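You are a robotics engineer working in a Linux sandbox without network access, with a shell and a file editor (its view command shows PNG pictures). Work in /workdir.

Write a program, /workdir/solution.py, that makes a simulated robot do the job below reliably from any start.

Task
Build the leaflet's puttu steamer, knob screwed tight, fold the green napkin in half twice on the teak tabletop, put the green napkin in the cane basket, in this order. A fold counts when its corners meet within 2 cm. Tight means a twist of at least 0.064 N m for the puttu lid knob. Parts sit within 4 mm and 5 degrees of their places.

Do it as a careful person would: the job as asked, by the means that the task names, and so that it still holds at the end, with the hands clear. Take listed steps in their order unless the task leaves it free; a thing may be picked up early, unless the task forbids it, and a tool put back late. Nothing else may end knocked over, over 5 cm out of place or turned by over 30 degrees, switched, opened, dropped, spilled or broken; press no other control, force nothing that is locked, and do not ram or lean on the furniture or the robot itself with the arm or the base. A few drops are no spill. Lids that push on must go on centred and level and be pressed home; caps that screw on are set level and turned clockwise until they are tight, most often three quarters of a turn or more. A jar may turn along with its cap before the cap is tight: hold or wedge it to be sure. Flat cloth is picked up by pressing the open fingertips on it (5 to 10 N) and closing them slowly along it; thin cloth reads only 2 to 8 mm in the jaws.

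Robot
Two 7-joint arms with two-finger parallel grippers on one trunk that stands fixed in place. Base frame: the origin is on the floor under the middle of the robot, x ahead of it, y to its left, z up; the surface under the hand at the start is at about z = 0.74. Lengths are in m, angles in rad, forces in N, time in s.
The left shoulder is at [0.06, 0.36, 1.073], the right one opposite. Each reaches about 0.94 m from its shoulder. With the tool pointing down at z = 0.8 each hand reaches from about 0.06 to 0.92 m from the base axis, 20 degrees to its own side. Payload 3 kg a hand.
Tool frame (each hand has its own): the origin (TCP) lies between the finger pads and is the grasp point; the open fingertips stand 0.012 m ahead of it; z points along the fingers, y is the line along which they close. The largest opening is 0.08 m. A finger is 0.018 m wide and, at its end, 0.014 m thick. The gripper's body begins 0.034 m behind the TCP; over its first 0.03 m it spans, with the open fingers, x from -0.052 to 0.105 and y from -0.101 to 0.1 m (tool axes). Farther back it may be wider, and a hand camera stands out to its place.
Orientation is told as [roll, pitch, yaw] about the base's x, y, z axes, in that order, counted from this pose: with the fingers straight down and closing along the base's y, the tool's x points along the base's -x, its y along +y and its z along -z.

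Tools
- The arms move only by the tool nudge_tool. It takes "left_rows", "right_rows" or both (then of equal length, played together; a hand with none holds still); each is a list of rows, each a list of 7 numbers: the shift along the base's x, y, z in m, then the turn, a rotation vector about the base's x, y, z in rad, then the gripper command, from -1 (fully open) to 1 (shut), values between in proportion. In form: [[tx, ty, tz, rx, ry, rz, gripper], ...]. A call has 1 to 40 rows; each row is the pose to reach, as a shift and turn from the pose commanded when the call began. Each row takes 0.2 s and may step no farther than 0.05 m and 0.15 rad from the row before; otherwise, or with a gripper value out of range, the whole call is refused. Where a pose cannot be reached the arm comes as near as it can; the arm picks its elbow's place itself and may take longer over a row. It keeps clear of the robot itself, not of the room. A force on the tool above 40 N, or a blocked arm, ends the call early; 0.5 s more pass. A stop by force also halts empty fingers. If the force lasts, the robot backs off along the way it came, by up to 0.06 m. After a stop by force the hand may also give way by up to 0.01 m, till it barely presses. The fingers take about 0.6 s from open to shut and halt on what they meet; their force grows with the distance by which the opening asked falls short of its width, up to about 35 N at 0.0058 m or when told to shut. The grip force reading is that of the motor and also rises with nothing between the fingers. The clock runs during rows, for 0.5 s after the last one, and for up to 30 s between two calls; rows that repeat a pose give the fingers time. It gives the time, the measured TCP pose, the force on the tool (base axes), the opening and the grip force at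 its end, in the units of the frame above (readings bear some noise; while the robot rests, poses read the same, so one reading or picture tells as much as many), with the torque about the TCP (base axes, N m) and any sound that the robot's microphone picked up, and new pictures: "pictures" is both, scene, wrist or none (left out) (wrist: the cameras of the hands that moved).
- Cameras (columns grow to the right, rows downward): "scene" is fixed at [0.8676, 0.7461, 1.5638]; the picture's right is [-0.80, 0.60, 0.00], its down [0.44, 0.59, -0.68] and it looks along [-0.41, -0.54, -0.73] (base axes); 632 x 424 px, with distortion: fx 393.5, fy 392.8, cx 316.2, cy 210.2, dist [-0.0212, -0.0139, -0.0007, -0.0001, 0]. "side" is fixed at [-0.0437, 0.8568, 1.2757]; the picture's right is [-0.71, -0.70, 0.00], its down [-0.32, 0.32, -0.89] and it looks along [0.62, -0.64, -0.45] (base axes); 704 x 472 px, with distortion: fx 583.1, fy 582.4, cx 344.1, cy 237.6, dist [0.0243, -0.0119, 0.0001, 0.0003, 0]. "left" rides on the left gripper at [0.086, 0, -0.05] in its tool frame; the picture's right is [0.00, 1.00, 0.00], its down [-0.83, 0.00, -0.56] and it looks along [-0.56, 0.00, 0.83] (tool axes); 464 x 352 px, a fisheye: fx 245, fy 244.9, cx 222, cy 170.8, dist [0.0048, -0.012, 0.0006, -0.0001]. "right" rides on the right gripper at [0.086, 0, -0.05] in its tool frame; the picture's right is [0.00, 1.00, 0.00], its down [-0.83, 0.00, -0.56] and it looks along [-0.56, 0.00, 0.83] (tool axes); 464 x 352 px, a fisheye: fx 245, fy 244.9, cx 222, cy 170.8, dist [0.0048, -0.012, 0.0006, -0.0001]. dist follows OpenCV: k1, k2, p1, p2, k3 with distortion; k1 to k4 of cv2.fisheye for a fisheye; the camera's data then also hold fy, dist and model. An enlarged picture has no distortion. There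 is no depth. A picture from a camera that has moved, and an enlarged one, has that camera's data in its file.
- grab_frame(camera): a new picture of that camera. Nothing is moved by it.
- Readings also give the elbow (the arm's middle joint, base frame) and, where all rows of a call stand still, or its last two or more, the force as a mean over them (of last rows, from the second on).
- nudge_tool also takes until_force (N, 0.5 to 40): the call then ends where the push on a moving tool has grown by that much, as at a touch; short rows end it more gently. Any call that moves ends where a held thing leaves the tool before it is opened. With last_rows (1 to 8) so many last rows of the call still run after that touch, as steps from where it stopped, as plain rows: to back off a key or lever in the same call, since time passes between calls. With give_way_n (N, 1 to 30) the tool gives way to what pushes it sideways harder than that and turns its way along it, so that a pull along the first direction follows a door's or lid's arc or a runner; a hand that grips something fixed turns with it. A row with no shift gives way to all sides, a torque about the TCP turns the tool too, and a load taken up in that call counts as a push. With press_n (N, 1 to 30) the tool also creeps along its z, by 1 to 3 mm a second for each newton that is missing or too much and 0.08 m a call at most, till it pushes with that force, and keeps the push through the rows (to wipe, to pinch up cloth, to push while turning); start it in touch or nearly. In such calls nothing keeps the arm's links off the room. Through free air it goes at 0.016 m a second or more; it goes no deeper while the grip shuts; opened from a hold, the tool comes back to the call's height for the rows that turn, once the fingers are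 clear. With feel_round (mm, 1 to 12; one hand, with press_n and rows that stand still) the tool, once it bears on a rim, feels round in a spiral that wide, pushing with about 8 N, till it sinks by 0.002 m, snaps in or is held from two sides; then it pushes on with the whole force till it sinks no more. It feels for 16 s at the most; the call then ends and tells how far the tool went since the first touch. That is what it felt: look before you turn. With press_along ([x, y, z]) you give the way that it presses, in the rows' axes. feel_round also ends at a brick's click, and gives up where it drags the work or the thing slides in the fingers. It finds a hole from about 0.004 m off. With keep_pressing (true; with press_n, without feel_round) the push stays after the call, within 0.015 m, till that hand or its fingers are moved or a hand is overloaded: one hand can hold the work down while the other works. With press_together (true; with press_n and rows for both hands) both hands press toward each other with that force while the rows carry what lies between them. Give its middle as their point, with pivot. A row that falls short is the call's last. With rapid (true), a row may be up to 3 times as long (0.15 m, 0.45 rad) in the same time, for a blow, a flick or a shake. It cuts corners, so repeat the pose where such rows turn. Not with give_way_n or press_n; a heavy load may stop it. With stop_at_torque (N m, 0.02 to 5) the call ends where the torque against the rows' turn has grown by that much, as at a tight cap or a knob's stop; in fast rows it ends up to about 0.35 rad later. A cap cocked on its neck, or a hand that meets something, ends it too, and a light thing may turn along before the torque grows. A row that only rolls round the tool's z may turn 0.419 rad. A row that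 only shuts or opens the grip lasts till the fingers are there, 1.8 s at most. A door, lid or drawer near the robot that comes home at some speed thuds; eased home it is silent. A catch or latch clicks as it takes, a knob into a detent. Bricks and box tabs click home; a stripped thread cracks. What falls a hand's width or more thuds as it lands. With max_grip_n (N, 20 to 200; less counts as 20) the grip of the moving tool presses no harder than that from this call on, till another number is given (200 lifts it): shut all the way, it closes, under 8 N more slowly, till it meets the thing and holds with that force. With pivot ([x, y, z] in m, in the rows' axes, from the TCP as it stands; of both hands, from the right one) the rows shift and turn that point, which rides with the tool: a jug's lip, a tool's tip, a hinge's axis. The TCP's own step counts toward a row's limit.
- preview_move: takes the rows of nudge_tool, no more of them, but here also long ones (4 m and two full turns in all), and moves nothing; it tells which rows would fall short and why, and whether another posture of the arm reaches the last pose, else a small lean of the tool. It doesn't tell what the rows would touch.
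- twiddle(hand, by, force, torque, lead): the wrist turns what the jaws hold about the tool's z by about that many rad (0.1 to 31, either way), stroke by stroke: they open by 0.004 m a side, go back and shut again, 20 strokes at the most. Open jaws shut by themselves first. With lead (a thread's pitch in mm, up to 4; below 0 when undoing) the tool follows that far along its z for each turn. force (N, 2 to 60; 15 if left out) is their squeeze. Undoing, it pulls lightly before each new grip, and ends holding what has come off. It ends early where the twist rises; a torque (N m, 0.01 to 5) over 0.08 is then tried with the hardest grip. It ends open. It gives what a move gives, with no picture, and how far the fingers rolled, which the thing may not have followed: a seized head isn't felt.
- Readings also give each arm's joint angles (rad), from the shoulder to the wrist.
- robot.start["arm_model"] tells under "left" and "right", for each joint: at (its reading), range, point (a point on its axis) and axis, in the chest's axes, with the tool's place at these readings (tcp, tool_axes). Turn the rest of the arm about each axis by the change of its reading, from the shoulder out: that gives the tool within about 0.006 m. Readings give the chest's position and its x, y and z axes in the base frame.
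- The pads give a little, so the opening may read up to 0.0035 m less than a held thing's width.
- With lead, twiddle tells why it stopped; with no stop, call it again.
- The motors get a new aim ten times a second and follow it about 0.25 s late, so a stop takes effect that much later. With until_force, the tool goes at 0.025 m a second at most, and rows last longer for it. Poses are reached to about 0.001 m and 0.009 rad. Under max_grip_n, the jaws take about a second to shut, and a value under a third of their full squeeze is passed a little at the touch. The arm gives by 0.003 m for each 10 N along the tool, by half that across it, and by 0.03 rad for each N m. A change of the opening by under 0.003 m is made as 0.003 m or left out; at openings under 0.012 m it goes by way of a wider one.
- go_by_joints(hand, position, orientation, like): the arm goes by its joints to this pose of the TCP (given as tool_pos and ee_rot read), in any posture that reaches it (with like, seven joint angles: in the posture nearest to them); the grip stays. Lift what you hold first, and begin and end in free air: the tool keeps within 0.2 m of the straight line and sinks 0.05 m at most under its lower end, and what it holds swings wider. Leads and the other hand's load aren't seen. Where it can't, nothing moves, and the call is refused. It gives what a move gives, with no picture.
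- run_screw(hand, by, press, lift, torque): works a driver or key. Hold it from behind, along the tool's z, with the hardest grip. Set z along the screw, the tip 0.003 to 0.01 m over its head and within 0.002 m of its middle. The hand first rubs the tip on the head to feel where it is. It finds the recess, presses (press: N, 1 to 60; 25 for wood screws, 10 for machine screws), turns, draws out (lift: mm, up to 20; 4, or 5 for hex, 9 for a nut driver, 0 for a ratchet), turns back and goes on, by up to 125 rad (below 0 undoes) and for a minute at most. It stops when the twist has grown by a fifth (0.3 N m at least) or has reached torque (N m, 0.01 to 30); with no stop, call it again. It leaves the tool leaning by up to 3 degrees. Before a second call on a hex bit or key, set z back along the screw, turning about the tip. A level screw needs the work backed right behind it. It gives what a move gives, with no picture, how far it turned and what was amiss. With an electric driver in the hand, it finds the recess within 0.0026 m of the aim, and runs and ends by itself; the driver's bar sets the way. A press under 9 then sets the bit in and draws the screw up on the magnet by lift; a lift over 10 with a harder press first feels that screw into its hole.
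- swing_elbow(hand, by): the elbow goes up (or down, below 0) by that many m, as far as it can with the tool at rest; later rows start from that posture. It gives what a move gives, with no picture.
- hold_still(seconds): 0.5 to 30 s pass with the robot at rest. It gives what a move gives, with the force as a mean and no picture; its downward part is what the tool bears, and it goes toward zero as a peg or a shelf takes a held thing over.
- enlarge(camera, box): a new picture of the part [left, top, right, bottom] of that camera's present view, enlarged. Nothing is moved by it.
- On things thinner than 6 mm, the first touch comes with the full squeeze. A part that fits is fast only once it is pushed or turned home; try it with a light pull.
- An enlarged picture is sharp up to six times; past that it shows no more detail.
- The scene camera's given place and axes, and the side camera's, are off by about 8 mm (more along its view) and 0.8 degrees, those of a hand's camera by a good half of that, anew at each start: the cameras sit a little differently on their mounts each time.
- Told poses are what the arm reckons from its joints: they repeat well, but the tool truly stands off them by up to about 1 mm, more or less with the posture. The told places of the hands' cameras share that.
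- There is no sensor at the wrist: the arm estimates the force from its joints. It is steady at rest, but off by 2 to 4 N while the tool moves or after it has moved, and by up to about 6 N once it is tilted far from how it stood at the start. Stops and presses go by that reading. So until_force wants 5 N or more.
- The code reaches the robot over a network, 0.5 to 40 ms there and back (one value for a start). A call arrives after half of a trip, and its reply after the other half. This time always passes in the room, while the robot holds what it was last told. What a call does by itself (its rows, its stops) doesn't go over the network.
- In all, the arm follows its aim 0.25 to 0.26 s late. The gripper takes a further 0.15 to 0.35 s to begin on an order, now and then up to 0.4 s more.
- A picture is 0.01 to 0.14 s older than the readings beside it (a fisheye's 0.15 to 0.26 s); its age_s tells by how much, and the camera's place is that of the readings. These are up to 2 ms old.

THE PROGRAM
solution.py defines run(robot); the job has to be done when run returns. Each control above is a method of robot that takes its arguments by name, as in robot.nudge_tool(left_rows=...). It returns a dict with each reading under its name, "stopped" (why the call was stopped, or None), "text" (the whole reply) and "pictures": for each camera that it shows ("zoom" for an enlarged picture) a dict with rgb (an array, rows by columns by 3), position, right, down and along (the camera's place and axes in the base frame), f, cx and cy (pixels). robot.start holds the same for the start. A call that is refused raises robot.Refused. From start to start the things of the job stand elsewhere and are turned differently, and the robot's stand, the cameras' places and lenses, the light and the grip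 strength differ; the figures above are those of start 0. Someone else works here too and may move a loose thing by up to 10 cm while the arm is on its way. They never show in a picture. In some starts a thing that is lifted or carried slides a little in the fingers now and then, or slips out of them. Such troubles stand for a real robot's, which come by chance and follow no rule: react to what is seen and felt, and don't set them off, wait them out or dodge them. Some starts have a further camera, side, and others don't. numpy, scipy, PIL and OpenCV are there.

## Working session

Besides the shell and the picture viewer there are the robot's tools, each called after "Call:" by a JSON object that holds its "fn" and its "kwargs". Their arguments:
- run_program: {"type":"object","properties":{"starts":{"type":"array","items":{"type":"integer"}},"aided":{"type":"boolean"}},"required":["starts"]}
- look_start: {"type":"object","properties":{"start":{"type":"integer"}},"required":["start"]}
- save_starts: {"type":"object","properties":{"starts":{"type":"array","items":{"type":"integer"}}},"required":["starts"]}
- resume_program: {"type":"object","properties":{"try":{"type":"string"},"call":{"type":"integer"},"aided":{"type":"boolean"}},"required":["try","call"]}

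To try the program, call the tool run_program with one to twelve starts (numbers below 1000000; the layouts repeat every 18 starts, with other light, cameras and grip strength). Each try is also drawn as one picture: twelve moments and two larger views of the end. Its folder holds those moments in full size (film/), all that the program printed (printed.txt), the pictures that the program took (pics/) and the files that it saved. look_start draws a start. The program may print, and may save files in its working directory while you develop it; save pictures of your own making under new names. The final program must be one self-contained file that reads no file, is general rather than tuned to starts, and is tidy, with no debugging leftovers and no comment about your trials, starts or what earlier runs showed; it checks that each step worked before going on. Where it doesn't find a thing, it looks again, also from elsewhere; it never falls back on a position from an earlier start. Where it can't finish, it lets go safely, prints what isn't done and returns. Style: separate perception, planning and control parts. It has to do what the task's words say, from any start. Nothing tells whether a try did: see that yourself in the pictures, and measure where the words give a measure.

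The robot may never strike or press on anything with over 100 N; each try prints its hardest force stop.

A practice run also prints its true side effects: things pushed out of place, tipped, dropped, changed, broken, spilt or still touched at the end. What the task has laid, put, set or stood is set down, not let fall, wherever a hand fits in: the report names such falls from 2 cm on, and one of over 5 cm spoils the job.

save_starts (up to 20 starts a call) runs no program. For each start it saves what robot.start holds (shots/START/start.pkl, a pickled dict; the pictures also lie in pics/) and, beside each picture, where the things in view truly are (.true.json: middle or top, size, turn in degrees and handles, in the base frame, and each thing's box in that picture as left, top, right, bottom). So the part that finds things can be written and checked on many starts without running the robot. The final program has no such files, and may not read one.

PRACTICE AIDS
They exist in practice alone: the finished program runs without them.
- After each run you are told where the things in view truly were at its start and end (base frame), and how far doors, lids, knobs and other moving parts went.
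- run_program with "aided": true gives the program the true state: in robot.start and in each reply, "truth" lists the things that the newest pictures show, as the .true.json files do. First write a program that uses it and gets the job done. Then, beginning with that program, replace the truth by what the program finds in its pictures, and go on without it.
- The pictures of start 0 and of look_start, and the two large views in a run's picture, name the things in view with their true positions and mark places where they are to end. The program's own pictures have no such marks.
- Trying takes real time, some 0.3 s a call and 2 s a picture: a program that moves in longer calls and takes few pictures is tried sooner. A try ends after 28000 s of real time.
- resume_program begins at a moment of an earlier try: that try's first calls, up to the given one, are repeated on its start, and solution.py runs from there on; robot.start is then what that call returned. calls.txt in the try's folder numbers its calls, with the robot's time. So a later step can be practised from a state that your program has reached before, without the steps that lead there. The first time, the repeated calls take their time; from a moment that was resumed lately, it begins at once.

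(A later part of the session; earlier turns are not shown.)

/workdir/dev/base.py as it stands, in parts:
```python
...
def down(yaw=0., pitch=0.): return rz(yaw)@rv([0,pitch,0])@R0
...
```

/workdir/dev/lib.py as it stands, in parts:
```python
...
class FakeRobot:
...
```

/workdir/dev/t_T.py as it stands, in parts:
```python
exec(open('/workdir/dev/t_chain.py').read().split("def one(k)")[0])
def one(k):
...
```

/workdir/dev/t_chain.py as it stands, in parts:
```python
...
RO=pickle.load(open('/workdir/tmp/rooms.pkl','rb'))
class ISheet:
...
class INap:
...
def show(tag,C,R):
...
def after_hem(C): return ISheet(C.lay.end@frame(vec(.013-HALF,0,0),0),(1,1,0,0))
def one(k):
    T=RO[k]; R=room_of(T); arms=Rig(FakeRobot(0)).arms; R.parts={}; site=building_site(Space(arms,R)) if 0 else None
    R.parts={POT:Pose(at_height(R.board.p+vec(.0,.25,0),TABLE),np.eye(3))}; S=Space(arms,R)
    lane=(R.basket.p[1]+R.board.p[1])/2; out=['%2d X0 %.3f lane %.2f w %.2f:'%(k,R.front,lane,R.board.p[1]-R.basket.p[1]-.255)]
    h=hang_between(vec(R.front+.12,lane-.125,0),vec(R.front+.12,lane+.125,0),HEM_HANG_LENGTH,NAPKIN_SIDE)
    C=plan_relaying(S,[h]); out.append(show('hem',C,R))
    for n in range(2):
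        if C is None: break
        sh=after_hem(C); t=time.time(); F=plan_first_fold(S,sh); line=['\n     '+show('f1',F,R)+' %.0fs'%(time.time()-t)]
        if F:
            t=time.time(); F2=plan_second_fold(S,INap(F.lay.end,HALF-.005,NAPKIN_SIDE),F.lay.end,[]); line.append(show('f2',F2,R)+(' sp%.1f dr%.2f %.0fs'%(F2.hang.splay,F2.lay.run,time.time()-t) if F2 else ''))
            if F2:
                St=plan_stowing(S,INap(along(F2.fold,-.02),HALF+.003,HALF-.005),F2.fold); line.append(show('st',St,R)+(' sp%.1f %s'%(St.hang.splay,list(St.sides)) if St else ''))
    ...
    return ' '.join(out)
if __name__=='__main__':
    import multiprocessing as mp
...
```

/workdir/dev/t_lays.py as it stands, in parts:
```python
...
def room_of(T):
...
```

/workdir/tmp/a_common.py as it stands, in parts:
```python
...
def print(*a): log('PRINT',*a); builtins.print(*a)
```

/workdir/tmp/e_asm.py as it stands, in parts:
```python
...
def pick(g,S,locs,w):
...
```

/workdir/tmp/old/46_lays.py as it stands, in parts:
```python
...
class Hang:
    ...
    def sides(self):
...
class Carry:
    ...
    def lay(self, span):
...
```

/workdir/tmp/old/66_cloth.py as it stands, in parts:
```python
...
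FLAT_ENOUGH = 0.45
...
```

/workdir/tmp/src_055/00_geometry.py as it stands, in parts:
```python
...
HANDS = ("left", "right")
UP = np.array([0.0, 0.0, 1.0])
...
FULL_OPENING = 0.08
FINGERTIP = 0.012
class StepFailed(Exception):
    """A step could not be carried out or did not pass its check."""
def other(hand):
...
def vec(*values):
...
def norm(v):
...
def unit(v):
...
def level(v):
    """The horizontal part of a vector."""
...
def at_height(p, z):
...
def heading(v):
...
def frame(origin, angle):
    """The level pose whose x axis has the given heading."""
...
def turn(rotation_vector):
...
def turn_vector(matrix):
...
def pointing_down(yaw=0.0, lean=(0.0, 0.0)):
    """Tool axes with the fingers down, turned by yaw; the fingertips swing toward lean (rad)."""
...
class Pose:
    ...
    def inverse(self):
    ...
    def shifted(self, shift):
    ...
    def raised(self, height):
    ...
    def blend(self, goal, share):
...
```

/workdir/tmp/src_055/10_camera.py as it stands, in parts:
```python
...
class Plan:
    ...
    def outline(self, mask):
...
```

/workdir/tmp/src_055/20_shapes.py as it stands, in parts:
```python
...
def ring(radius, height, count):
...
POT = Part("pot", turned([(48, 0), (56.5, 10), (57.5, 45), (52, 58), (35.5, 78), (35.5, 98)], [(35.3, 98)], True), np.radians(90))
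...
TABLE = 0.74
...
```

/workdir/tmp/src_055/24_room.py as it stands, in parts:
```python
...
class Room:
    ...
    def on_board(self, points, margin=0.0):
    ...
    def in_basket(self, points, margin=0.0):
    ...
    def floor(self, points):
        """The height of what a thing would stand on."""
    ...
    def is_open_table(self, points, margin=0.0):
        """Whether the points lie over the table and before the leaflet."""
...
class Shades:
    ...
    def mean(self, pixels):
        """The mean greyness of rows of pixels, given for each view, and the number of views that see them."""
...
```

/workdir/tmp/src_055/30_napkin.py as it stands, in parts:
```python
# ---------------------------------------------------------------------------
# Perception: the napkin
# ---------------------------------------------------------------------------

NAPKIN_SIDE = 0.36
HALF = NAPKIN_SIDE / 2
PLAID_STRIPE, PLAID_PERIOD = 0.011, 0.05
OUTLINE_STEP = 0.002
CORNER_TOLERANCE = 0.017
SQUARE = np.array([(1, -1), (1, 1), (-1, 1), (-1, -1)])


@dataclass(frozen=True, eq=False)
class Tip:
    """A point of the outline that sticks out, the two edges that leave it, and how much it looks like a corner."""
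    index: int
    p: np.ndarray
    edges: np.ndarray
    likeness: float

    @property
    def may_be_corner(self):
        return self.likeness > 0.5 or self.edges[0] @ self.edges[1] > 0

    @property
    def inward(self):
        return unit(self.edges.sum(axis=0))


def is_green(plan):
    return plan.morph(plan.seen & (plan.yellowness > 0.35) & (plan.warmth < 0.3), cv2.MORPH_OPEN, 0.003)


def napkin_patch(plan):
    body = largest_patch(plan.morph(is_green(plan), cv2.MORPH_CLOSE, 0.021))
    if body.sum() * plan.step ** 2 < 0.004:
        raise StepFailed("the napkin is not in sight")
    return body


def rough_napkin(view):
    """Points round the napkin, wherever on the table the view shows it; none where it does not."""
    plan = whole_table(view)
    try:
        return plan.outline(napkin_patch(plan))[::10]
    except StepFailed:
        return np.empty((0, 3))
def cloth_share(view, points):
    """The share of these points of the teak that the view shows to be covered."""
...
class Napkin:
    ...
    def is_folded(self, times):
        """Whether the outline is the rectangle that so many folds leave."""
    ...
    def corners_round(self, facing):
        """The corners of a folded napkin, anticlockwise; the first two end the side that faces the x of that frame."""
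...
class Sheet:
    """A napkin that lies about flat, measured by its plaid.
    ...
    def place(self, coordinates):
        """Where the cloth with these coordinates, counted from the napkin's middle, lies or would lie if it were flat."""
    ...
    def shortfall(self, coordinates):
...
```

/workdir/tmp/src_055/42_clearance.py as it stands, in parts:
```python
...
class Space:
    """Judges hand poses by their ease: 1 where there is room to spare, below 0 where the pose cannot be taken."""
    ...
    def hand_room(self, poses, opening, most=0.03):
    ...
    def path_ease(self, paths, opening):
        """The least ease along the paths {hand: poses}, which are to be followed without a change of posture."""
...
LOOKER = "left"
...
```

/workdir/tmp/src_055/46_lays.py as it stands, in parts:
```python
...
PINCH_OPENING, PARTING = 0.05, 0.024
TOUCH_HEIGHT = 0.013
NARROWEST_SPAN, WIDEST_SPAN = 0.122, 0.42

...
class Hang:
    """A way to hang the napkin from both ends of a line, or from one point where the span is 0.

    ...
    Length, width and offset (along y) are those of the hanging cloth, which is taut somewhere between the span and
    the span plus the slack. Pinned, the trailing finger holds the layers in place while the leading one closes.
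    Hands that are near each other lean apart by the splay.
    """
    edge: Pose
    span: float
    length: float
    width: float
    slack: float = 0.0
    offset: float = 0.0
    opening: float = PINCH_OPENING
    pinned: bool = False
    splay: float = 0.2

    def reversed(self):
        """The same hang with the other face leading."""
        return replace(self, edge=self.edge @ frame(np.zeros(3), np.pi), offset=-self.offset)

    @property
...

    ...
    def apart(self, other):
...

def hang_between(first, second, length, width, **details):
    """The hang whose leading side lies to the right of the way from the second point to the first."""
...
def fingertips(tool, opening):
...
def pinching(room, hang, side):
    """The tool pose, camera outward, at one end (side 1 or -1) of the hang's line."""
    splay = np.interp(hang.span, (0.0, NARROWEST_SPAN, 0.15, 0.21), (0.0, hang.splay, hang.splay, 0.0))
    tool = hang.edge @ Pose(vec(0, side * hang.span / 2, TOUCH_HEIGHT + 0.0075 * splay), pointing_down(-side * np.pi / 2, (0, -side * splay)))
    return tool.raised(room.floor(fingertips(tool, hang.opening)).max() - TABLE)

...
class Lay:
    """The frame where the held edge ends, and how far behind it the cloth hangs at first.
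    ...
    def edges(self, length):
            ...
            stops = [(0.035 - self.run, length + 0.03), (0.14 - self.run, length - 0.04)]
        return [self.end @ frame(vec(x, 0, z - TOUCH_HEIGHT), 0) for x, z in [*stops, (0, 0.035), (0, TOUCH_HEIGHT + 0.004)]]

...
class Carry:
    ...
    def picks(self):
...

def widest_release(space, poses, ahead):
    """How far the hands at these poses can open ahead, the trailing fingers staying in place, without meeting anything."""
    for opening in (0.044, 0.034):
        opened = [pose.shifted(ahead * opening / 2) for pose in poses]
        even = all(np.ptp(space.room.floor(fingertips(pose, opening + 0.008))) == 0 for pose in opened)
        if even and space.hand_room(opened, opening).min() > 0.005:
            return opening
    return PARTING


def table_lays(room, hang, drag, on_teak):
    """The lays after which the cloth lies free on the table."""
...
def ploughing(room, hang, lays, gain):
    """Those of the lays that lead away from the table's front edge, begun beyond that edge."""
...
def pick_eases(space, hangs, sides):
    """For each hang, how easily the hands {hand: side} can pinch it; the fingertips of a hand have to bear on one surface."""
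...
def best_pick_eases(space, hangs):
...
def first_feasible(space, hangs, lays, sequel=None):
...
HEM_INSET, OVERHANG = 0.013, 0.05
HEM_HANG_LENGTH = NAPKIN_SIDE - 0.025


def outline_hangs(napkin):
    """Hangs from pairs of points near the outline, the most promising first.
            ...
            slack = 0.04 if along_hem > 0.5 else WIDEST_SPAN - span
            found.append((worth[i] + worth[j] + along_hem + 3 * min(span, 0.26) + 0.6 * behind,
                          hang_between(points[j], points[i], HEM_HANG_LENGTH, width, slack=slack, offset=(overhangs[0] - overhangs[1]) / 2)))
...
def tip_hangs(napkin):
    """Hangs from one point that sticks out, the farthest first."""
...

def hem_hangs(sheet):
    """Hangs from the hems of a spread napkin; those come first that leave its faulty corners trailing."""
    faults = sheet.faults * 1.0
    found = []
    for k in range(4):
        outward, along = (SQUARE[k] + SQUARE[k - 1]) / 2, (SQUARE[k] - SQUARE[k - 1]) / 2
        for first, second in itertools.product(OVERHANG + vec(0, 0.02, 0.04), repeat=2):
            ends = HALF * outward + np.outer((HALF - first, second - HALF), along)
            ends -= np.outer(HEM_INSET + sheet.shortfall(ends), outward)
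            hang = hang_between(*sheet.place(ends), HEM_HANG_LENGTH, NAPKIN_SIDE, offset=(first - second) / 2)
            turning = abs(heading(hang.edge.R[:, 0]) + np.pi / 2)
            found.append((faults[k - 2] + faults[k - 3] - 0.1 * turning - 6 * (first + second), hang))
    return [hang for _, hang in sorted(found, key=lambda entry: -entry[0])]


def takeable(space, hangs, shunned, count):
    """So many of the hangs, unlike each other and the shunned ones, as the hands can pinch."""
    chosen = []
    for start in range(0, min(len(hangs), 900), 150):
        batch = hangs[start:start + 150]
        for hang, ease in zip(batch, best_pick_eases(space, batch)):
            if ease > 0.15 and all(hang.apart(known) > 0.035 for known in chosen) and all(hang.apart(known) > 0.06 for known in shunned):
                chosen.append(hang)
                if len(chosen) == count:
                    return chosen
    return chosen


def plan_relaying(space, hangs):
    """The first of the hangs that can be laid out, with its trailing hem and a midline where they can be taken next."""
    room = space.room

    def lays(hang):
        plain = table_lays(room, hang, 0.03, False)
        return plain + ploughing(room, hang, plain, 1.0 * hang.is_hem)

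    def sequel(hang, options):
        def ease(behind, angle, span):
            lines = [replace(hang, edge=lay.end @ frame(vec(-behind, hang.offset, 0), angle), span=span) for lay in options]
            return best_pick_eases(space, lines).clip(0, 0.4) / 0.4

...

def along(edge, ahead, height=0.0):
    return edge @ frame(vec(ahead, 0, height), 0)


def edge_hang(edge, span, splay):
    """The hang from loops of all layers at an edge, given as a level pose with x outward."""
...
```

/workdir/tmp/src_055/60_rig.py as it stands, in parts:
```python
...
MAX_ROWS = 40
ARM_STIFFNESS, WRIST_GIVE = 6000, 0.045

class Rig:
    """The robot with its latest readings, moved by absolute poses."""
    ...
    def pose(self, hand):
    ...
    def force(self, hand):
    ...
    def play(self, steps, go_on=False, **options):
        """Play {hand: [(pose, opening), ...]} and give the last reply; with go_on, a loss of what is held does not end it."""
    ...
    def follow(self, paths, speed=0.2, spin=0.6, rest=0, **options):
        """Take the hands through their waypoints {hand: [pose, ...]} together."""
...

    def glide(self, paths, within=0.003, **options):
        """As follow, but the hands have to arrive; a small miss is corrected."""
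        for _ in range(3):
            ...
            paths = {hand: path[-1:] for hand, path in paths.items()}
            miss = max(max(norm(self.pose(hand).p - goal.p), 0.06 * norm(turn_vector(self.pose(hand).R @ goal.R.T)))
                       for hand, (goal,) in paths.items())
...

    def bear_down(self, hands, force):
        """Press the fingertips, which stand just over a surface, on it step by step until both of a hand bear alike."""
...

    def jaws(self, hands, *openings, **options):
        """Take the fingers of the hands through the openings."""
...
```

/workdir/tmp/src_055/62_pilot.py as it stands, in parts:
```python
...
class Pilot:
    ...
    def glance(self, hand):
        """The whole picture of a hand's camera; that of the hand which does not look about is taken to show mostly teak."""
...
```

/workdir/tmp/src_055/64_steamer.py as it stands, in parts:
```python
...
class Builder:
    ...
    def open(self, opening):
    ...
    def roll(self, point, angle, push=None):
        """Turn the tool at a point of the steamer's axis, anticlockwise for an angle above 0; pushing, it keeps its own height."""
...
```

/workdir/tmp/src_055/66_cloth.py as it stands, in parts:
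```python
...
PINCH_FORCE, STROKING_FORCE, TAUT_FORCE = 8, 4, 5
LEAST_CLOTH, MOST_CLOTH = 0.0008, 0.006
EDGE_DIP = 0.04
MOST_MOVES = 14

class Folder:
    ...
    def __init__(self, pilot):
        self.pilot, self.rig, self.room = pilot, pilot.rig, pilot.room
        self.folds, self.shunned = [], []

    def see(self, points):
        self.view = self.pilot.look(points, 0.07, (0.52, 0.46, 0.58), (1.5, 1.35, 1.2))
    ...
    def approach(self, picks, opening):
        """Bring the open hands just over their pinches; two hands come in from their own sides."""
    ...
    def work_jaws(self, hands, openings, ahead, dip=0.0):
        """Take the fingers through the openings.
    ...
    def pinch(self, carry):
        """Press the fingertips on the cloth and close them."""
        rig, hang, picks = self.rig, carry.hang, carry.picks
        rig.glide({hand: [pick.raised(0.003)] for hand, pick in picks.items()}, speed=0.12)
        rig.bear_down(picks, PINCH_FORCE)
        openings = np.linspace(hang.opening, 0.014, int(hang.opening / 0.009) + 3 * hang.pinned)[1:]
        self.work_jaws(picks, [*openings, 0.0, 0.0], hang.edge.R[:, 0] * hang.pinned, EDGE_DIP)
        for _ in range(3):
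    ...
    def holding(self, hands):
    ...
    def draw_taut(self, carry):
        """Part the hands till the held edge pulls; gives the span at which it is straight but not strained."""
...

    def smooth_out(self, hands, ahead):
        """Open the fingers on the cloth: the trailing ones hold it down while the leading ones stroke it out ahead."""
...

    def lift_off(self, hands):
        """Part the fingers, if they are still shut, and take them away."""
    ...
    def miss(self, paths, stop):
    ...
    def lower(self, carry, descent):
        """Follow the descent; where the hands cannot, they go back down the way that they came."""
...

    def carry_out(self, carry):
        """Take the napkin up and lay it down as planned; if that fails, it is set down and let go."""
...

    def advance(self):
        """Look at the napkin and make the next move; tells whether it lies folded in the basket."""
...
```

```bash
cd /workdir; python - <<'EOF'
import re
s=open('src/46_lays.py').read()
i=s.index('# ---------------------------------------------------------------------------\n# Planning: spreading the napkin'); j=s.index('# ---------------------------------------------------------------------------\n# Planning: folding the napkin')
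a,b=s[:i],s[i:j]
def rep(t,x,y):
    assert t.count(x)==1,x
    return t.replace(x,y)
a=rep(a,"TOUCH_HEIGHT = 0.013\n","TOUCH_HEIGHT = 0.0135\nBRUSH, BRUSH_OPENING = 0.04, 0.04\n")
a=rep(a,'''    the span plus the slack. Pinned, the trailing finger holds the layers in place while the leading one closes.
    Hands that are near each other lean apart by the splay.
''','''    the span plus the slack. The tools tip by the dip, so that a finger on the bare table bears as well as one on
    the cloth, and lean apart by their splays. Pinned, the trailing finger holds the layers in place while the
    leading one closes. Flipped, the cloth comes down on its other face.
''')
a=rep(a,'''    pinned: bool = False
    splay: float = 0.2

    def reversed(self):
        """The same hang with the other face leading."""
        return replace(self, edge=self.edge @ frame(np.zeros(3), np.pi), offset=-self.offset)
''','''    dip: float = 0.015
    splays: tuple = None
    pinned: bool = False
    flipped: bool = False

    def reversed(self):
        """The same hang with the other face leading."""
        return replace(self, edge=self.edge @ frame(np.zeros(3), np.pi), offset=-self.offset, dip=-self.dip, flipped=True)
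''')
a=rep(a,'''def hang_between(''','''def along(edge, ahead, height=0.0):
    return edge @ frame(vec(ahead, 0, height), 0)


def hang_between(''')
a=rep(a,'''    splay = np.interp(hang.span, (0.0, NARROWEST_SPAN, 0.15, 0.21), (0.0, hang.splay, hang.splay, 0.0))
    tool = hang.edge @ Pose(vec(0, side * hang.span / 2, TOUCH_HEIGHT + 0.0075 * splay), pointing_down(-side * np.pi / 2, (0, -side * splay)))
''','''    splay = hang.splays[side < 0] if hang.splays else np.interp(hang.span, (0.0, NARROWEST_SPAN, 0.15, 0.21), (0.0, 0.2, 0.2, 0.0))
    axes = turn(vec(0, hang.dip, 0)) @ pointing_down(-side * np.pi / 2, (0, -side * splay))
    tool = hang.edge @ Pose(vec(0, side * hang.span / 2, TOUCH_HEIGHT + 0.0075 * splay), axes)
''')
a=rep(a,"return [self.end @ frame(vec(x, 0, z - TOUCH_HEIGHT), 0) for x, z in [*stops, (0, 0.035), (0, TOUCH_HEIGHT + 0.004)]]","return [along(self.end, x, z - TOUCH_HEIGHT) for x, z in [*stops, (0, 0.035), (0, TOUCH_HEIGHT + 0.004)]]")
a=rep(a,'''    @property
    def hoist(self):
        """The paths from the pinches to where the cloth hangs ready to be laid."""
        hang, top = self.hang, self.lay.edges(self.hang.length)[0].p
        edge = hang.edge @ frame(vec(-hang.pinned * hang.opening / 2, 0, 0), 0)
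        clear = at_height(edge.p, top[2] - 0.02)
        count = int(max(abs(self.sweep) / 0.3, norm(top - clear) / 0.15)) + 1
        edges = [edge.raised(0.03), Pose((edge.p + 2 * clear) / 3, edge.R)]
''','''    @property
    def held(self):
        """The frame of the edge once the fingers have closed."""
        return along(self.hang.edge, -self.hang.pinned * self.hang.opening / 2)

    @property
    def peel(self):
        """The paths that raise the pinched edge and leave the rest of the cloth where it is."""
        return self.hands([along(self.held, -0.004, 0.018), along(self.held, -0.022, 0.045)], self.hang.span)

    @property
    def vacated(self):
        """For each hand, points of the table that are bare once it has peeled a pinned edge off it."""
        x, y = (grid.ravel() for grid in np.meshgrid(np.linspace(0.004, 0.03, 14), np.linspace(-0.02, 0.02, 20)))
        spots = {hand: self.held @ np.c_[x, side * self.hang.span / 2 + y, 0 * x] for hand, side in self.sides.items()}
        return {hand: points[self.space.room.is_open_table(points, 0.005)] for hand, points in spots.items()}

    @property
    def hoist(self):
        """The paths from the pinches to where the cloth hangs ready to be laid."""
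        hang, top = self.hang, self.lay.edges(self.hang.length)[0].p
        edge = along(self.held, -0.03 * hang.pinned)
        clear = at_height(edge.p, top[2] - 0.02)
        count = int(max(abs(self.sweep) / 0.3, norm(top - clear) / 0.15)) + 1
        edges = [edge.raised(0.03 + 0.03 * hang.pinned), Pose((edge.p + 2 * clear) / 3, edge.R)]
''')
a=rep(a,'''def widest_release(space, poses, ahead):
    """How far the hands at these poses can open ahead, the trailing fingers staying in place, without meeting anything."""
    for opening in (0.044, 0.034):
        opened = [pose.shifted(ahead * opening / 2) for pose in poses]
        even = all(np.ptp(space.room.floor(fingertips(pose, opening + 0.008))) == 0 for pose in opened)
        if even and space.hand_room(opened, opening).min() > 0.005:
            return opening
    return PARTING
''','''def has_way_ahead(space, poses, ahead, opening, beyond=0.0):
    """Whether the hands can open ahead, the trailing fingers staying in place, and go on beyond that without meeting anything."""
    ends = [pose.shifted(ahead * (opening / 2 + beyond)) for pose in poses]
    floors = [space.room.floor(fingertips(end, opening + 0.008)).max() - space.room.floor(fingertips(pose, 0.0)).max() for pose, end in zip(poses, ends)]
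    return max(floors) <= 0 and space.hand_room(ends, opening).min() > 0.005
''')
open('src/46_lays.py','w').write(a)

b=rep(b,'''            found.append((worth[i] + worth[j] + along_hem + 3 * min(span, 0.26) + 0.6 * behind,''','''            found.append((worth[i] + worth[j] + along_hem * np.interp(span, (0.11, 0.2), (0, 1)) + 3 * min(span, 0.26) + 0.6 * behind,''')
b=b[:b.index('def hem_hangs')]+'''def hem_hangs(sheet):
    """Hangs from the hems of a spread napkin whose faults lie underneath, the most promising first.

    A flipped lay brings the faults to the top, where they can be stroked out; any other can only open those that trail.
    """
    faults = sheet.gaps > FLAT_ENOUGH
    found = []
    for k, (start, end) in enumerate(HEMS[:, [0, -1]]):
        outward, onward = unit(start + end), unit(end - start)
        for overhangs in itertools.product(OVERHANG + vec(0, 0.02, 0.04), repeat=2):
            ends = np.array([end - overhangs[0] * onward, start + overhangs[1] * onward])
            on_flaps = (sheet.shortfall(ends + np.outer((0.012, -0.012), onward)) - 0.008).clip(0, 0.012).sum()
            ends -= np.outer(HEM_INSET + sheet.shortfall(ends), outward)
            hang = hang_between(*sheet.place(ends), HEM_HANG_LENGTH, NAPKIN_SIDE, offset=(overhangs[0] - overhangs[1]) / 2)
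            worth = -60 * on_flaps - 10 * sum(overhangs) - 0.3 * abs(hang.edge.R[1, 0])
            found += [(worth + faults[k - 2].sum() / max(faults.sum(), 1), hang), (worth + (0.9 if faults.any() else -0.3), hang.reversed())]
    return [hang for _, hang in sorted(found, key=lambda entry: -entry[0])]


def takeable(space, hangs, shunned, count):
    """So many of the hangs, unlike each other and the shunned ones, as the hands can pinch."""
    chosen = []
    for start in range(0, min(len(hangs), 900), 150):
        batch = hangs[start:start + 150]
        for hang, ease in zip(batch, best_pick_eases(space, batch)):
            is_new = all(hang.apart(known) > 0.035 or hang.flipped != known.flipped for known in chosen)
            if ease > 0.15 and is_new and all(hang.apart(known) > 0.06 for known in shunned):
                chosen.append(hang)
                if len(chosen) == count:
                    return chosen
    return chosen


def plan_relaying(space, hangs, plough_only=False):
    """The first of the hangs that can be laid out, with its trailing hem and a midline where they can be taken next."""
    room = space.room

    def lays(hang):
        plain = table_lays(room, hang, 0.03, False)
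        return plain * (not plough_only) + ploughing(room, hang, plain, 1.0 if hang.is_hem else 0.3)

    def sequel(hang, options):
        def ease(behind, angle, span):
            lines = [replace(hang, edge=lay.end @ frame(vec(-behind, hang.offset, 0), angle), span=span) for lay in options]
            return best_pick_eases(space, lines).clip(0, 0.4) / 0.4

        trailing_hem = ease(hang.length - 0.025, np.pi, 0.24)
        if not hang.is_hem:
            return 2 * trailing_hem
        across, lengthwise = (ease(hang.length / 2, angle, NAPKIN_SIDE - 0.045) for angle in (0, np.pi / 2))
        return 2 * trailing_hem + 2 * np.maximum(across, lengthwise) + lengthwise

    return first_feasible(space, hangs, lays, sequel)


def plan_spreading(space, napkin, shunned):
    hangs = takeable(space, outline_hangs(napkin), shunned, 8) + takeable(space, tip_hangs(napkin), shunned, 6)
    return plan_relaying(space, hangs + [hang.reversed() for hang in hangs])


def plan_smoothing(space, sheet, shunned):
    hangs = takeable(space, hem_hangs(sheet), shunned, 10)
    return plan_relaying(space, hangs, plough_only=True) or plan_relaying(space, hangs)


def stroke_lines(sheet, every_corner):
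    """The lines (from, to) along which a finger can push open what is turned over at the napkin's rim."""
    lines = []
    for point in HEMS[:, :-1].reshape(-1, 2):
        outward = unit(np.trunc(point / (HALF - 0.001)))
        is_corner, lack = bool(outward.all()), sheet.lack(point)
        gap = norm(lack) * (lack @ outward > 0)
        if gap < WIDEST_FLAP and (gap > FLAT_ENOUGH + 0.002 * (not is_corner) or (is_corner and every_corner)):
            way = unit(lack * (gap > 0) + 0.008 * outward)
            lines.append(sheet.place(point - 0.005 * outward + np.outer((-0.03 - 2 * max(gap, 0.008), 0.016), way)))
    return lines


def plan_stroke(space, line, last_hand):
    """The hand and the two ends of its path for a stroke just over the cloth, or None."""
    room, ranked = space.room, []
    points = np.linspace(*line, 5)
    height = room.floor(points[:, None] + ring(0.018, 0, 8)).max() + FINGERTIP + STROKE_HEIGHT
    for hand, quarter in itertools.product(HANDS, range(4)):
        poses = [Pose(at_height(point, height), pointing_down(heading(line[1] - line[0]) + quarter * np.pi / 2)) for point in points[::2]]
        ease = space.path_ease({hand: poses}, 0.0)
        if ease > 0.1:
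            ranked.append((min(ease, 0.6) + 0.25 * (hand == last_hand) - 0.05 * (quarter % 2) - 0.03 * poses[0].R[0, 0], hand, poses[::2]))
    return max(ranked, key=lambda entry: entry[0])[1:] if ranked else None


'''
b=rep(b,"HEM_HANG_LENGTH = NAPKIN_SIDE - 0.025\n","HEM_HANG_LENGTH = NAPKIN_SIDE - 0.025\nFLAT_ENOUGH, WIDEST_FLAP, STROKE_HEIGHT = 0.011, 0.06, 0.0035\n")
open('src/47_spreading.py','w').write(b)

open('src/48_folding.py','w').write('''# ---------------------------------------------------------------------------
# Planning: folding the napkin and stowing it
# ---------------------------------------------------------------------------

CREASE_INSET, CREASE_OPENING, FOLD_DRAG = 0.018, 0.065, 0.04
LOOP, LOOP_OPENING, LOOP_DIP = 0.036, 0.045, 0.04
LOOSE_INSET, JOINED_INSET = 0.026, 0.012
LEANS = ((0.0, 0.15), (0.15, 0.15), (0.0, 0.3), (0.2, 0.3))


def edge_hang(loose, joined, middle, leans):
    """The hang from loops of all layers at an edge of the folded napkin.

    The edge runs from loose corners to an end of the first fold; the leans are those of the left and the right hand.
    """
    across, span = unit(level(joined - loose)), norm(joined - loose) - LOOSE_INSET - JOINED_INSET
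    outward = np.cross(across, UP) * np.sign(np.cross(across, UP) @ (loose - middle))
    edge = frame(at_height(loose + across * (LOOSE_INSET + span / 2), TABLE), heading(outward))
    return Hang(along(edge, LOOP_OPENING / 2 - LOOP), span, HALF - 0.025, HALF, opening=LOOP_OPENING, dip=LOOP_DIP,
                splays=leans if outward[0] > 0 else leans[::-1], pinned=True)


@dataclass(frozen=True, eq=False)
class Turnover(Carry):
    """A fold made by carrying the held edge over onto the opposite one; the lay's end is where the pinches come down.

    First the napkin is drawn back by the lay's run, which brings a far edge within reach.
    """

    @property
    def start(self):
        return along(self.held, self.lay.run)

    @property
    def hoist(self):
        return self.hands([along(self.start, -0.012, 0.03)] * bool(self.lay.run) + [along(self.start, -0.022, 0.045)], self.hang.span)

    def descent(self, span):
        """An arch so low that the lying half is not pulled."""
        way = norm(self.lay.end.p - self.start.p)
        arch = [(0.045, 0.07), (0.09, 0.105), (way / 2, 0.125), (way - 0.075, 0.1), (way - 0.03, 0.06), (way - 0.005, 0.025), (way, 0.005)]
        return self.hands([self.start.blend(self.lay.end, gone / way).raised(height) for gone, height in arch], span)

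    @property
    def brush_end(self):
        """The hang of the hands once they have opened and brushed the loops out."""
        return replace(self.hang, edge=along(self.lay.end, -BRUSH - BRUSH_OPENING / 2), opening=BRUSH_OPENING)

    @property
    def fold(self):
        return self.start.blend(self.lay.end, 0.5)


def turnover(space, taken, target, leans, drag):
    """The turnover from one edge (loose end, joined end) of the strip to the other."""
    middle = (taken.mean(axis=0) + target.mean(axis=0)) / 2
    hang, under = (edge_hang(*edge, middle, leans) for edge in (taken, target))
    end = under.edge @ frame(vec(0.002 - LOOP_OPENING / 2, (under.span - hang.span) / 2 * np.sign(under.edge.R[:, 1] @ (target[0] - target[1])), 0), np.pi)
    left = 1 if hang.edge.R[0, 0] > 0 else -1
    return Turnover(space, hang, {"left": left, "right": -left}, Lay(along(end, drag), drag))


def turnover_eases(space, options):
    """For each turnover, the ease of its pinches and of its end."""
    room, eases = space.room, np.full(len(options), -1.0)
    lying = np.array([option.fold @ option.hang.footprint for option in options])
    free = ~(room.on_board(lying, 0.005) | room.in_basket(lying, 0.005) | ~room.is_open_table(lying)).any(axis=1)
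    for left in (1, -1):
        chosen = np.flatnonzero(free & [option.sides["left"] == left for option in options])
        eases[chosen] = 1.0
        for stage in ("hang", "brush_end"):
            if len(chosen):
                eases[chosen] = np.minimum(eases[chosen], pick_eases(space, [getattr(options[i], stage) for i in chosen], {"left": left, "right": -left}))
                chosen = chosen[eases[chosen] > 0]
    return eases


def plan_first_fold(space, sheet, tolerance, last_held):
    """The fold hung from a midline, laid on the teak where the second fold can be made.

    The hem that lands underneath has to be flat, or it would be tucked in; it should not be the one last held.
    """
    def sequel(_, lays):
        best = np.full(len(lays), -np.inf)
        edges = np.array([[(0.02 - HALF, way * HALF, 0), (0.02, way * HALF, 0)] for way in (1, -1)])
        for (taken, target), drag in itertools.product((edges, edges[::-1]), (0.0, 0.07, 0.14)):
            ease = turnover_eases(space, [turnover(space, lay.end @ taken, lay.end @ target, LEANS[2], drag) for lay in lays])
            best = np.maximum(best, np.where(ease > 0, 3 * ease.clip(None, 0.7) - 6 * drag, -np.inf))
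        return best

    ranked = []
    for k, (start, end) in enumerate(HEMS[:, [0, -1]]):
        under, over = sheet.gaps[k].max(), sheet.gaps[k - 2].max()
        if under < tolerance and over < tolerance + 0.004 and sheet.gaps.max() < tolerance + 0.012:
            hang = hang_between(*sheet.place(np.outer((0.5, -0.5), end - start)), HALF + FINGERTIP - CREASE_OPENING / 2, NAPKIN_SIDE,
                                opening=CREASE_OPENING, dip=0.0)
            likeness = hang.edge.R[:, 0] @ last_held.R[:, 0] if last_held else 0.0
            ranked.append((under + 0.5 * over + 0.008 * abs(likeness) + 0.003 * likeness, replace(hang, span=hang.span - 2 * CREASE_INSET)))
    hangs = [hang for _, hang in sorted(ranked, key=lambda entry: entry[0])]
    return first_feasible(space, hangs, lambda hang: table_lays(space.room, hang, FOLD_DRAG, True), sequel)


def plan_second_fold(space, napkin, fold, shunned):
    """The turnover of a napkin whose first fold faces the x of that frame; it brings the loose corners exactly together."""
    ends = napkin.corners_round(fold)[[[3, 0], [2, 1]]]
    options = [turnover(space, taken, target, leans, drag)
               for (taken, target), leans, drag in itertools.product((ends, ends[::-1]), LEANS, (0.0, 0.04, 0.08, 0.12, 0.16))]
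    ranked = []
    for option, ease in zip(options, turnover_eases(space, options)):
        tried = sum(option.hang.apart(hang) < 0.06 for hang in shunned)
        if ease > 0:
            ranked.append((3 * min(ease, 0.8) - 2 * sum(option.hang.splays) - 8 * option.lay.run - 0.7 * tried + 0.2 * option.hang.edge.R[0, 0], option))
    for _, option in sorted(ranked, key=lambda entry: -entry[0]):
        hoist, descent = option.hoist, option.descent(option.hang.span)
        if space.path_ease({hand: hoist[hand] + descent[hand] for hand in HANDS}, 0.0) > 0:
            return option
    return None


def plan_stowing(space, napkin, folds):
    """The carry that takes the folded napkin into the basket by the edge with its four corners, or else by those alone."""
    joined, loose = sorted(napkin.corners_round(folds[1])[2:], key=lambda corner: -corner @ folds[0].R[:, 0])
    hangs = [edge_hang(loose, joined, napkin.middle, leans) for leans in LEANS]
    hangs = [hangs[i] for i in np.argsort([0.6 * sum(hang.splays) for hang in hangs] - best_pick_eases(space, hangs).clip(None, 0.8))] * TWO_HANDED[0]
    corner = frame(at_height(loose, TABLE), heading(loose - napkin.middle))
    hangs.append(Hang(along(corner, -0.018), 0.0, 0.22, 0.2, opening=0.055, dip=LOOP_DIP, pinned=True))

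    def lays(hang):
        first, ends = (0.0, (0.052, 0.06)) if hang.span else (np.pi / 4, (0.075, 0.085))
        return [Lay(space.room.basket @ frame(np.zeros(3), first + quarter * np.pi / 2 + skew) @ frame(vec(end, side, 0), 0), hang.length + 0.06,
                    -2 * abs(skew) - 10 * abs(side) + 10 * end)
                for quarter in range(4) for skew in (-0.2, -0.1, 0, 0.1, 0.2) for side in (-0.01, 0, 0.01) for end in ends]

    return first_feasible(space, hangs, lays)


TWO_HANDED = [True]


''')

s=open('src/30_napkin.py').read()
s=rep(s,"CORNER_TOLERANCE = 0.017\n","")
s=rep(s,"SQUARE = np.array([(1, -1), (1, 1), (-1, 1), (-1, -1)])\n","SQUARE = np.array([(1, -1), (1, 1), (-1, 1), (-1, -1)])\nHEMS = HALF * np.linspace(np.roll(SQUARE, 1, axis=0), SQUARE, 6, axis=1)\n")
s=s[:s.index('    @property\n    def faults')]+'''    def lack(self, coordinates):
        """The way from the nearest point of the outline to these coordinates."""
        return coordinates - self.seen.data[self.seen.query(coordinates)[1]]

    @functools.cached_property
    def gaps(self):
        """The shortfalls along each of the four hems."""
        return self.shortfall(HEMS)


'''
open('src/30_napkin.py','w').write(s)

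s=open('src/60_rig.py').read()
s=rep(s,"ARM_STIFFNESS, WRIST_GIVE = 6000, 0.045","ARM_STIFFNESS = 4500")
s=rep(s,'''    def glide(self, paths, within=0.003, **options):
        """As follow, but the hands have to arrive; a small miss is corrected."""''','''    def glide(self, paths, within=0.003, lever=0.06, **options):
        """As follow, but the hands have to arrive; a small miss is corrected. A miss in angle counts with the lever."""''')
s=rep(s,"0.06 * norm(turn_vector(self.pose(hand).R @ goal.R.T)))","lever * norm(turn_vector(self.pose(hand).R @ goal.R.T)))")
s=s[:s.index('    def bear_down')]+'''    def bear_down(self, hands, force, gap):
        """Press the fingertips, which stand over a surface by about the gap, on it with about that force."""
        unloaded = {hand: self.force(hand)[2] for hand in hands}
        for step in range(4):
            missing = {hand: force - self.force(hand)[2] + idle for hand, idle in unloaded.items()}
            if max(map(abs, missing.values())) < 0.35 * force:
                return
            depths = {hand: np.clip(missing[hand] / ARM_STIFFNESS, -0.002, 0.002) + gap * (step == 0) for hand in hands}
            self.play({hand: [(self.pose(hand).raised(-depth), self.opening[hand])] for hand, depth in depths.items()}, go_on=True)

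'''+s[s.index('    def jaws'):]
open('src/60_rig.py','w').write(s)

s=open('src/66_cloth.py').read()
s=rep(s,"EDGE_DIP = 0.04\nMOST_MOVES = 14","CLOSING_DIP = 0.015\nMOST_MOVES = 30")
s=rep(s,"        self.folds, self.shunned = [], []\n","        self.folds, self.shunned = [], []\n        self.last_held, self.lay_count, self.stroke_rounds = None, 0, 0\n")
s=rep(s,'''        rig.glide({hand: [pick.raised(0.003)] for hand, pick in picks.items()}, speed=0.12)
        rig.bear_down(picks, PINCH_FORCE)''','''        rig.glide({hand: [pick.raised(0.003)] for hand, pick in picks.items()}, within=0.0014, lever=0.16, speed=0.12)
        rig.bear_down(picks, PINCH_FORCE, 0.003)''')
s=rep(s,"hang.edge.R[:, 0] * hang.pinned, EDGE_DIP)","hang.edge.R[:, 0] * hang.pinned, CLOSING_DIP)")
s=s[:s.index('    def smooth_out')]+'''    def smooth_out(self, hands, ahead, press):
        """Open the fingers on the cloth: the trailing ones stay in place while the leading ones stroke it out ahead."""
        space, poses = self.pilot.space(), [self.rig.pose(hand) for hand in hands]
        widest = next((opening for opening in (0.044, 0.034) if has_way_ahead(space, poses, ahead, opening)), PARTING)
        if press:
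            self.rig.bear_down(hands, STROKING_FORCE, 0.003)
        self.work_jaws(hands, [*np.arange(0.012, widest - 0.003, 0.008), widest, widest], ahead)

    def brush_out(self, hands, ahead):
        """Let go of an edge that is curled back over the cloth, and brush it out flat as far as there is room."""
        rig, space = self.rig, self.pilot.space()
        poses = [rig.pose(hand) for hand in hands]
        opening, way = next((choice for choice in ((BRUSH_OPENING, BRUSH), (PARTING, BRUSH), (PARTING, BRUSH / 2))
                             if has_way_ahead(space, poses, ahead, *choice)), (PARTING, 0.0))
        self.work_jaws(hands, [*np.arange(0.014, opening - 0.003, 0.008), opening, opening], ahead)
        rig.follow({hand: [rig.pose(hand).shifted(ahead * way)] for hand in hands}, speed=0.04)

'''+s[s.index('    def lift_off'):s.index('    def carry_out')]+'''    def peel(self, carry):
        """Raise a pinned edge a little; it is put down again unless the table is bare where it lay."""
        rig, hands = self.rig, list(carry.sides)
        rig.follow(carry.peel, speed=0.08, rest=1, go_on=True)
        covered = [cloth_share(self.pilot.glance(hand), spots) for hand, spots in carry.vacated.items() if len(spots) > 50]
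        if not self.holding(hands) or max(covered, default=0) > 0.17:
            rig.follow(carry.hands([carry.held.raised(0.02), carry.held.raised(0.004)], carry.hang.span), speed=0.08, go_on=True)
            self.smooth_out(hands, carry.held.R[:, 0], press=False)
            raise StepFailed("a layer stayed on the table")

    def carry_out(self, carry):
        """Take the napkin up and lay it down as planned; if that fails, it is set down and let go."""
        hang, hands, hoist = carry.hang, list(carry.sides), carry.hoist
        turning_over, ahead = isinstance(carry, Turnover), carry.lay.end.R[:, 0]
        self.approach(carry.picks, hang.opening)
        try:
            self.pinch(carry)
            if hang.pinned:
                self.peel(carry)
            self.rig.follow(hoist, speed=0.1 if hang.pinned else 0.16, rest=0 if turning_over else 4, go_on=True)
            if not turning_over:
                self.room.napkin = carry.lay.end @ hang.footprint
            is_up = self.holding(hands) and self.miss(hoist, -1) < 0.01
            self.lower(carry, carry.descent(self.draw_taut(carry) if hang.slack and is_up else hang.span))
            if turning_over or hang.flipped:
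                self.brush_out(hands, -ahead if turning_over else ahead)
            else:
                self.smooth_out(hands, ahead, press=not hang.pinned)
        finally:
            self.lift_off(hands)

    def stroke(self, lines):
        """Push open what is turned over along these lines, with shut fingers that pass just over the cloth."""
        rig, hand = self.rig, LOOKER
        for line in lines:
            stroke = plan_stroke(self.pilot.space(), line, hand)
            if stroke:
                hand, (first, last) = stroke
                self.approach({hand: first}, 0.0)
                rig.glide({hand: [first.raised(0.02)]}, within=0.001)
                rig.follow({hand: [first, last, last.raised(0.03)]}, speed=0.06)
                rig.opening[hand] = FULL_OPENING
                rig.follow({hand: [last.raised(0.1)]})

    def relay(self, carry):
        """Lay the napkin out anew; the next hang has to be another one than this."""
        if carry is None:
            self.shunned = []
            raise StepFailed("the hands have no room to take the napkin")
        self.shunned.append(carry.hang)
        self.lay_count, self.stroke_rounds = self.lay_count + 1, 0
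        self.carry_out(carry)
        self.shunned, self.last_held = [replace(carry.hang, edge=carry.lay.end)], carry.lay.end

    def improve(self, napkin):
        """One move on a napkin that is not folded: spread it, open its corners or, once it is flat, fold it."""
        space, carry = self.pilot.space(), None
        if napkin.is_folded(0):
            sheet = Sheet(napkin)
            lines = stroke_lines(sheet, every_corner=sheet.gaps.max() < 0.025)
            if lines and not self.stroke_rounds:
                self.stroke_rounds += 1
                self.stroke(lines)
                return
            carry = plan_first_fold(space, sheet, FLAT_ENOUGH + 0.001 * np.clip(self.lay_count - 4, 0, 8), self.last_held)
            if carry:
                self.carry_out(carry)
                self.folds, self.shunned = [carry.lay.end], []
                return
            carry = plan_smoothing(space, sheet, self.shunned)
        self.relay(carry or plan_spreading(space, napkin, self.shunned))

    def fold_again(self, napkin):
        carry = plan_second_fold(self.pilot.space(), napkin, self.folds[0], self.shunned)
        if carry is None:
            self.folds = []
            raise StepFailed("the hands have no room for the second fold")
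        self.shunned.append(carry.hang)
        self.carry_out(carry)
        self.folds.append(carry.fold)

    def stow(self, napkin):
        carry = plan_stowing(self.pilot.space(), napkin, self.folds)
        if carry is None:
            self.folds = []
            raise StepFailed("the hands have no room to put the napkin in the basket")
        self.carry_out(carry)
        self.folds = [carry.lay.end @ carry.hang.edge.inverse() @ fold for fold in self.folds]

'''+s[s.index('    def advance'):]
open('src/66_cloth.py','w').write(s)
EOF
cat > dev/t_chain2.py <<'EOF'
exec(open('/workdir/dev/t_chain.py').read().split("def one(k)")[0])
ISheet.gaps=property(lambda s:np.full((4,6),.004)+np.array([0,s.faults[0]*.02,0,0])[:,None])
ISheet.shortfall=lambda s,c:np.zeros(np.shape(c)[:-1])+.003
def nap(end,l,w):
    N=INap(end,l,w); N.middle=N.outline.mean(0); return N
def one(k):
    T=RO[k]; R=room_of(T); arms=Rig(FakeRobot(0)).arms
    R.parts={POT:Pose(at_height(R.board.p+vec(.0,.25,0),TABLE),np.eye(3))}; S=Space(arms,R)
    lane=(R.basket.p[1]+R.board.p[1])/2; out=['%2d %.3f'%(k,R.front)]
    h=hang_between(vec(R.front+.12,lane-.125,0),vec(R.front+.12,lane+.125,0),HEM_HANG_LENGTH,NAPKIN_SIDE)
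    C=plan_relaying(S,[h.reversed()],True); out.append(show('hem',C,R))
    if C is None: return ' '.join(out)
    sh=ISheet(C.lay.end@frame(vec(.013-HALF,0,0),0)); t=time.time(); F=plan_first_fold(S,sh,.011,C.lay.end); out+=[show('| f1',F,R)+' %.0fs'%(time.time()-t)]
    if F:
        F2=plan_second_fold(S,nap(F.lay.end,HALF-.002,NAPKIN_SIDE),F.lay.end,[]); out.append(show('| f2',F2,R)+(' %s dr%.2f'%(F2.hang.splays,F2.lay.run) if F2 else ''))
        if F2:
            St=plan_stowing(S,nap(along(F2.fold,-.02),HALF,HALF-.002),[F.lay.end,F2.fold]); out.append(show('| st',St,R)+(' %s %d'%(St.hang.splays,len(St.sides)) if St else ''))
    sh.faults=np.array([1,1,0,0]); C2=plan_smoothing(S,sh,[replace(C.hang,edge=C.lay.end)]); out.append('\n         '+show('sm',C2,R)+(' flip%d'%C2.hang.flipped if C2 else ''))
    ps=[plan_stroke(S,sh.place(np.array([q*.13,q*.19])),'left') for q in SQUARE]; out.append('strokes '+''.join(p[0][0] if p else '-' for p in ps))
    out.append('brush %s'%[int(has_way_ahead(S,[p[-1] for p in C.descent(C.hang.span).values()],C.lay.end.R[:,0],*c)) for c in ((.04,.04),(.024,.04),(.024,.02))])
    return ' '.join(out)
if __name__=='__main__':
    import multiprocessing as mp
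    for r in mp.Pool(2).imap(one,[int(a) for a in sys.argv[1:]] or sorted(RO)): print(r,flush=True)
EOF
time python dev/t_chain2.py
```

```text
 0 0.295 hem 0>-8(0.42,0.01)P m0.6 e0.8 | f1 -98>-105(0.24,-0.02) m-0.0 e1.0 3s | f2 -15>-15(0.12,0.08) m0.0 e0.7 (0.0, 0.15) dr0.00 | st 165>173(0.13,-0.31) m0.5 e1.0 (0.3, 0.2) 2 
         sm -8>-8(0.42,0.01)P m0.6 e0.9 flip1 strokes r-ll brush [0, 0, 0]
 1 0.345 hem 0>0(0.37,0.20)P m1.0 e0.9 | f1 -90>-83(0.25,0.20) m-0.0 e1.0 3s | f2 NONE 
         sm 0>0(0.37,0.20)P m1.0 e0.9 flip1 strokes llll brush [1, 1, 1]
 2 0.345 hem 0>0(0.37,0.12)P m0.2 e0.8 | f1 -90>-83(0.25,0.02) m-0.0 e1.0 3s | f2 NONE 
         sm 0>0(0.37,0.12)P m0.2 e1.0 flip1 strokes rlll brush [0, 0, 1]
 3 0.295 hem 0>0(0.40,0.07)P m1.0 e0.9 | f1 -90>90(0.27,0.17) m-0.0 e1.0 3s | f2 0>0(0.16,0.11) m0.0 e0.7 (0.0, 0.15) dr0.04 | st -135>-129(0.18,-0.35) m0.9 e1.0 None 1 
         sm 0>0(0.40,0.07)P m1.0 e0.9 flip1 strokes rlrl brush [1, 1, 1]
 4 0.245 hem 0>0(0.39,0.09)P m1.0 e0.9 | f1 -90>-105(0.26,0.02) m-0.0 e1.0 4s | f2 -15>-15(0.13,0.11) m0.0 e0.8 (0.0, 0.15) dr0.00 | st 165>103(0.17,-0.21) m0.5 e1.0 (0.15, 0.0) 2 
         sm 0>0(0.39,0.09)P m0.3 e0.3 flip1 strokes l-rl brush [0, 0, 0]
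 5 0.395 hem NONE
 6 0.295 hem 0>0(0.37,0.04)P m-0.1 e0.8 | f1 -90>-105(0.23,-0.08) m-0.0 e1.0 4s | f2 -15>-15(0.10,0.02) m0.0 e0.5 (0.0, 0.15) dr0.00 | st 165>-176(0.13,-0.31) m0.5 e0.3 (0.3, 0.2) 2 
         sm 0>0(0.37,0.04)P m-0.1 e0.9 flip1 strokes r-rl brush [0, 0, 0]
 7 0.345 hem NONE
 8 0.345 hem 0>0(0.39,0.15)P m0.7 e0.8 | f1 90>90(0.25,0.23) m-0.0 e1.0 6s | f2 -180>180(0.32,0.17) m0.0 e1.0 (0.15, 0.0) dr0.08 | st 0>4(0.23,-0.16) m0.6 e0.9 (0.0, 0.15) 2 
         sm 0>0(0.39,0.15)P m0.7 e0.9 flip1 strokes rlll brush [1, 1, 1]
 9 0.345 hem 0>7(0.39,0.14)P m0.8 e0.8 | f1 -82>-83(0.26,0.14) m-0.0 e1.0 3s | f2 -172>-172(0.28,0.20) m0.0 e1.0 (0.15, 0.0) dr0.12 | st 8>-4(0.25,-0.24) m0.4 e0.8 (0.0, 0.15) 2 
         sm 8>7(0.39,0.14)P m0.8 e0.8 flip1 strokes rlll brush [0, 0, 0]
10 0.295 hem 0>0(0.39,0.23)P m1.0 e0.8 | f1 -90>-98(0.21,0.17) m-0.0 e1.0 3s | f2 -8>-8(0.15,0.24) m0.0 e1.0 (0.0, 0.15) dr0.08 | st 172>172(0.09,-0.14) m0.5 e1.0 (0.3, 0.2) 2 
         sm 0>0(0.37,0.23)P m1.0 e0.2 flip1 strokes l--l brush [0, 0, 0]
11 0.345 hem 0>-8(0.37,0.18)P m-0.4 e0.8 | f1 173>90(0.22,0.27) m-0.0 e0.9 8s | f2 180>180(0.29,0.20) m0.0 e1.0 (0.15, 0.0) dr0.08 | st 0>1(0.27,-0.13) m0.6 e0.9 (0.0, 0.15) 2 
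         sm -8>0(0.37,0.19)P m-0.1 e1.0 flip1 strokes l-ll brush [0, 0, 0]
12 0.245 hem 0>0(0.43,0.05)P m1.0 e1.0 | f1 -90>-98(0.21,-0.05) m-0.0 e1.0 3s | f2 172>172(0.36,-0.01) m0.0 e1.0 (0.15, 0.0) dr0.00 | st -8>0(0.25,-0.32) m0.5 e1.0 (0.15, 0.15) 2 
         sm 0>0(0.43,0.05)P m1.0 e1.0 flip1 strokes r-rl brush [0, 0, 1]
13 0.295 hem 0>-15(0.40,0.06)P m0.4 e0.8 | f1 -105>75(0.27,0.20) m-0.0 e1.0 3s | f2 -15>-15(0.11,0.18) m0.0 e0.9 (0.0, 0.15) dr0.00 | st 165>167(0.11,-0.21) m0.5 e1.0 (0.3, 0.2) 2 
         sm -15>-15(0.38,0.06)P m0.1 e1.0 flip1 strokes l-ll brush [0, 1, 1]
14 0.345 hem 0>0(0.37,0.19)P m1.0 e0.9 | f1 -90>0(0.24,0.19) m-0.0 e1.0 3s | f2 -90>-90(0.18,0.30) m0.0 e0.3 (0.2, 0.3) dr0.04 | st 90>-179(0.19,-0.16) m0.5 e0.6 (0.3, 0.2) 2 
         sm 0>0(0.37,0.19)P m1.0 e0.9 flip1 strokes llll brush [0, 0, 0]
15 0.245 hem 0>-15(0.38,0.20)P m-0.2 e0.6 | f1 75>82(0.31,0.26) m-0.0 e0.4 3s | f2 -8>-8(0.19,0.22) m0.0 e1.0 (0.0, 0.15) dr0.04 | st 172>122(0.16,-0.11) m0.6 e1.0 (0.15, 0.0) 2 
         sm -105>-8(0.43,0.14)P m0.1 e0.2 flip0 strokes l-ll brush [0, 0, 0]
16 0.295 hem 0>0(0.37,0.08)P m1.0 e1.0 | f1 -90>-105(0.23,0.03) m-0.0 e1.0 3s | f2 -15>-15(0.10,0.13) m0.0 e0.8 (0.0, 0.15) dr0.00 | st 165>-177(0.15,-0.28) m0.5 e1.0 (0.3, 0.2) 2 
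         sm 0>0(0.37,0.08)P m1.0 e0.6 flip1 strokes l-rl brush [0, 0, 1]
17 0.245 hem 0>-8(0.43,0.11)P m1.0 e0.7 | f1 -98>-105(0.21,0.02) m-0.0 e1.0 3s | f2 165>165(0.33,0.05) m0.0 e0.8 (0.15, 0.0) dr0.04 | st 30>46(0.23,-0.16) m0.9 e1.0 None 1 
         sm -8>-8(0.43,0.11)P m1.0 e0.6 flip1 strokes l-rl brush [1, 1, 1]
real	1m31.312s
user	2m59.049s
sys	0m1.168s
```

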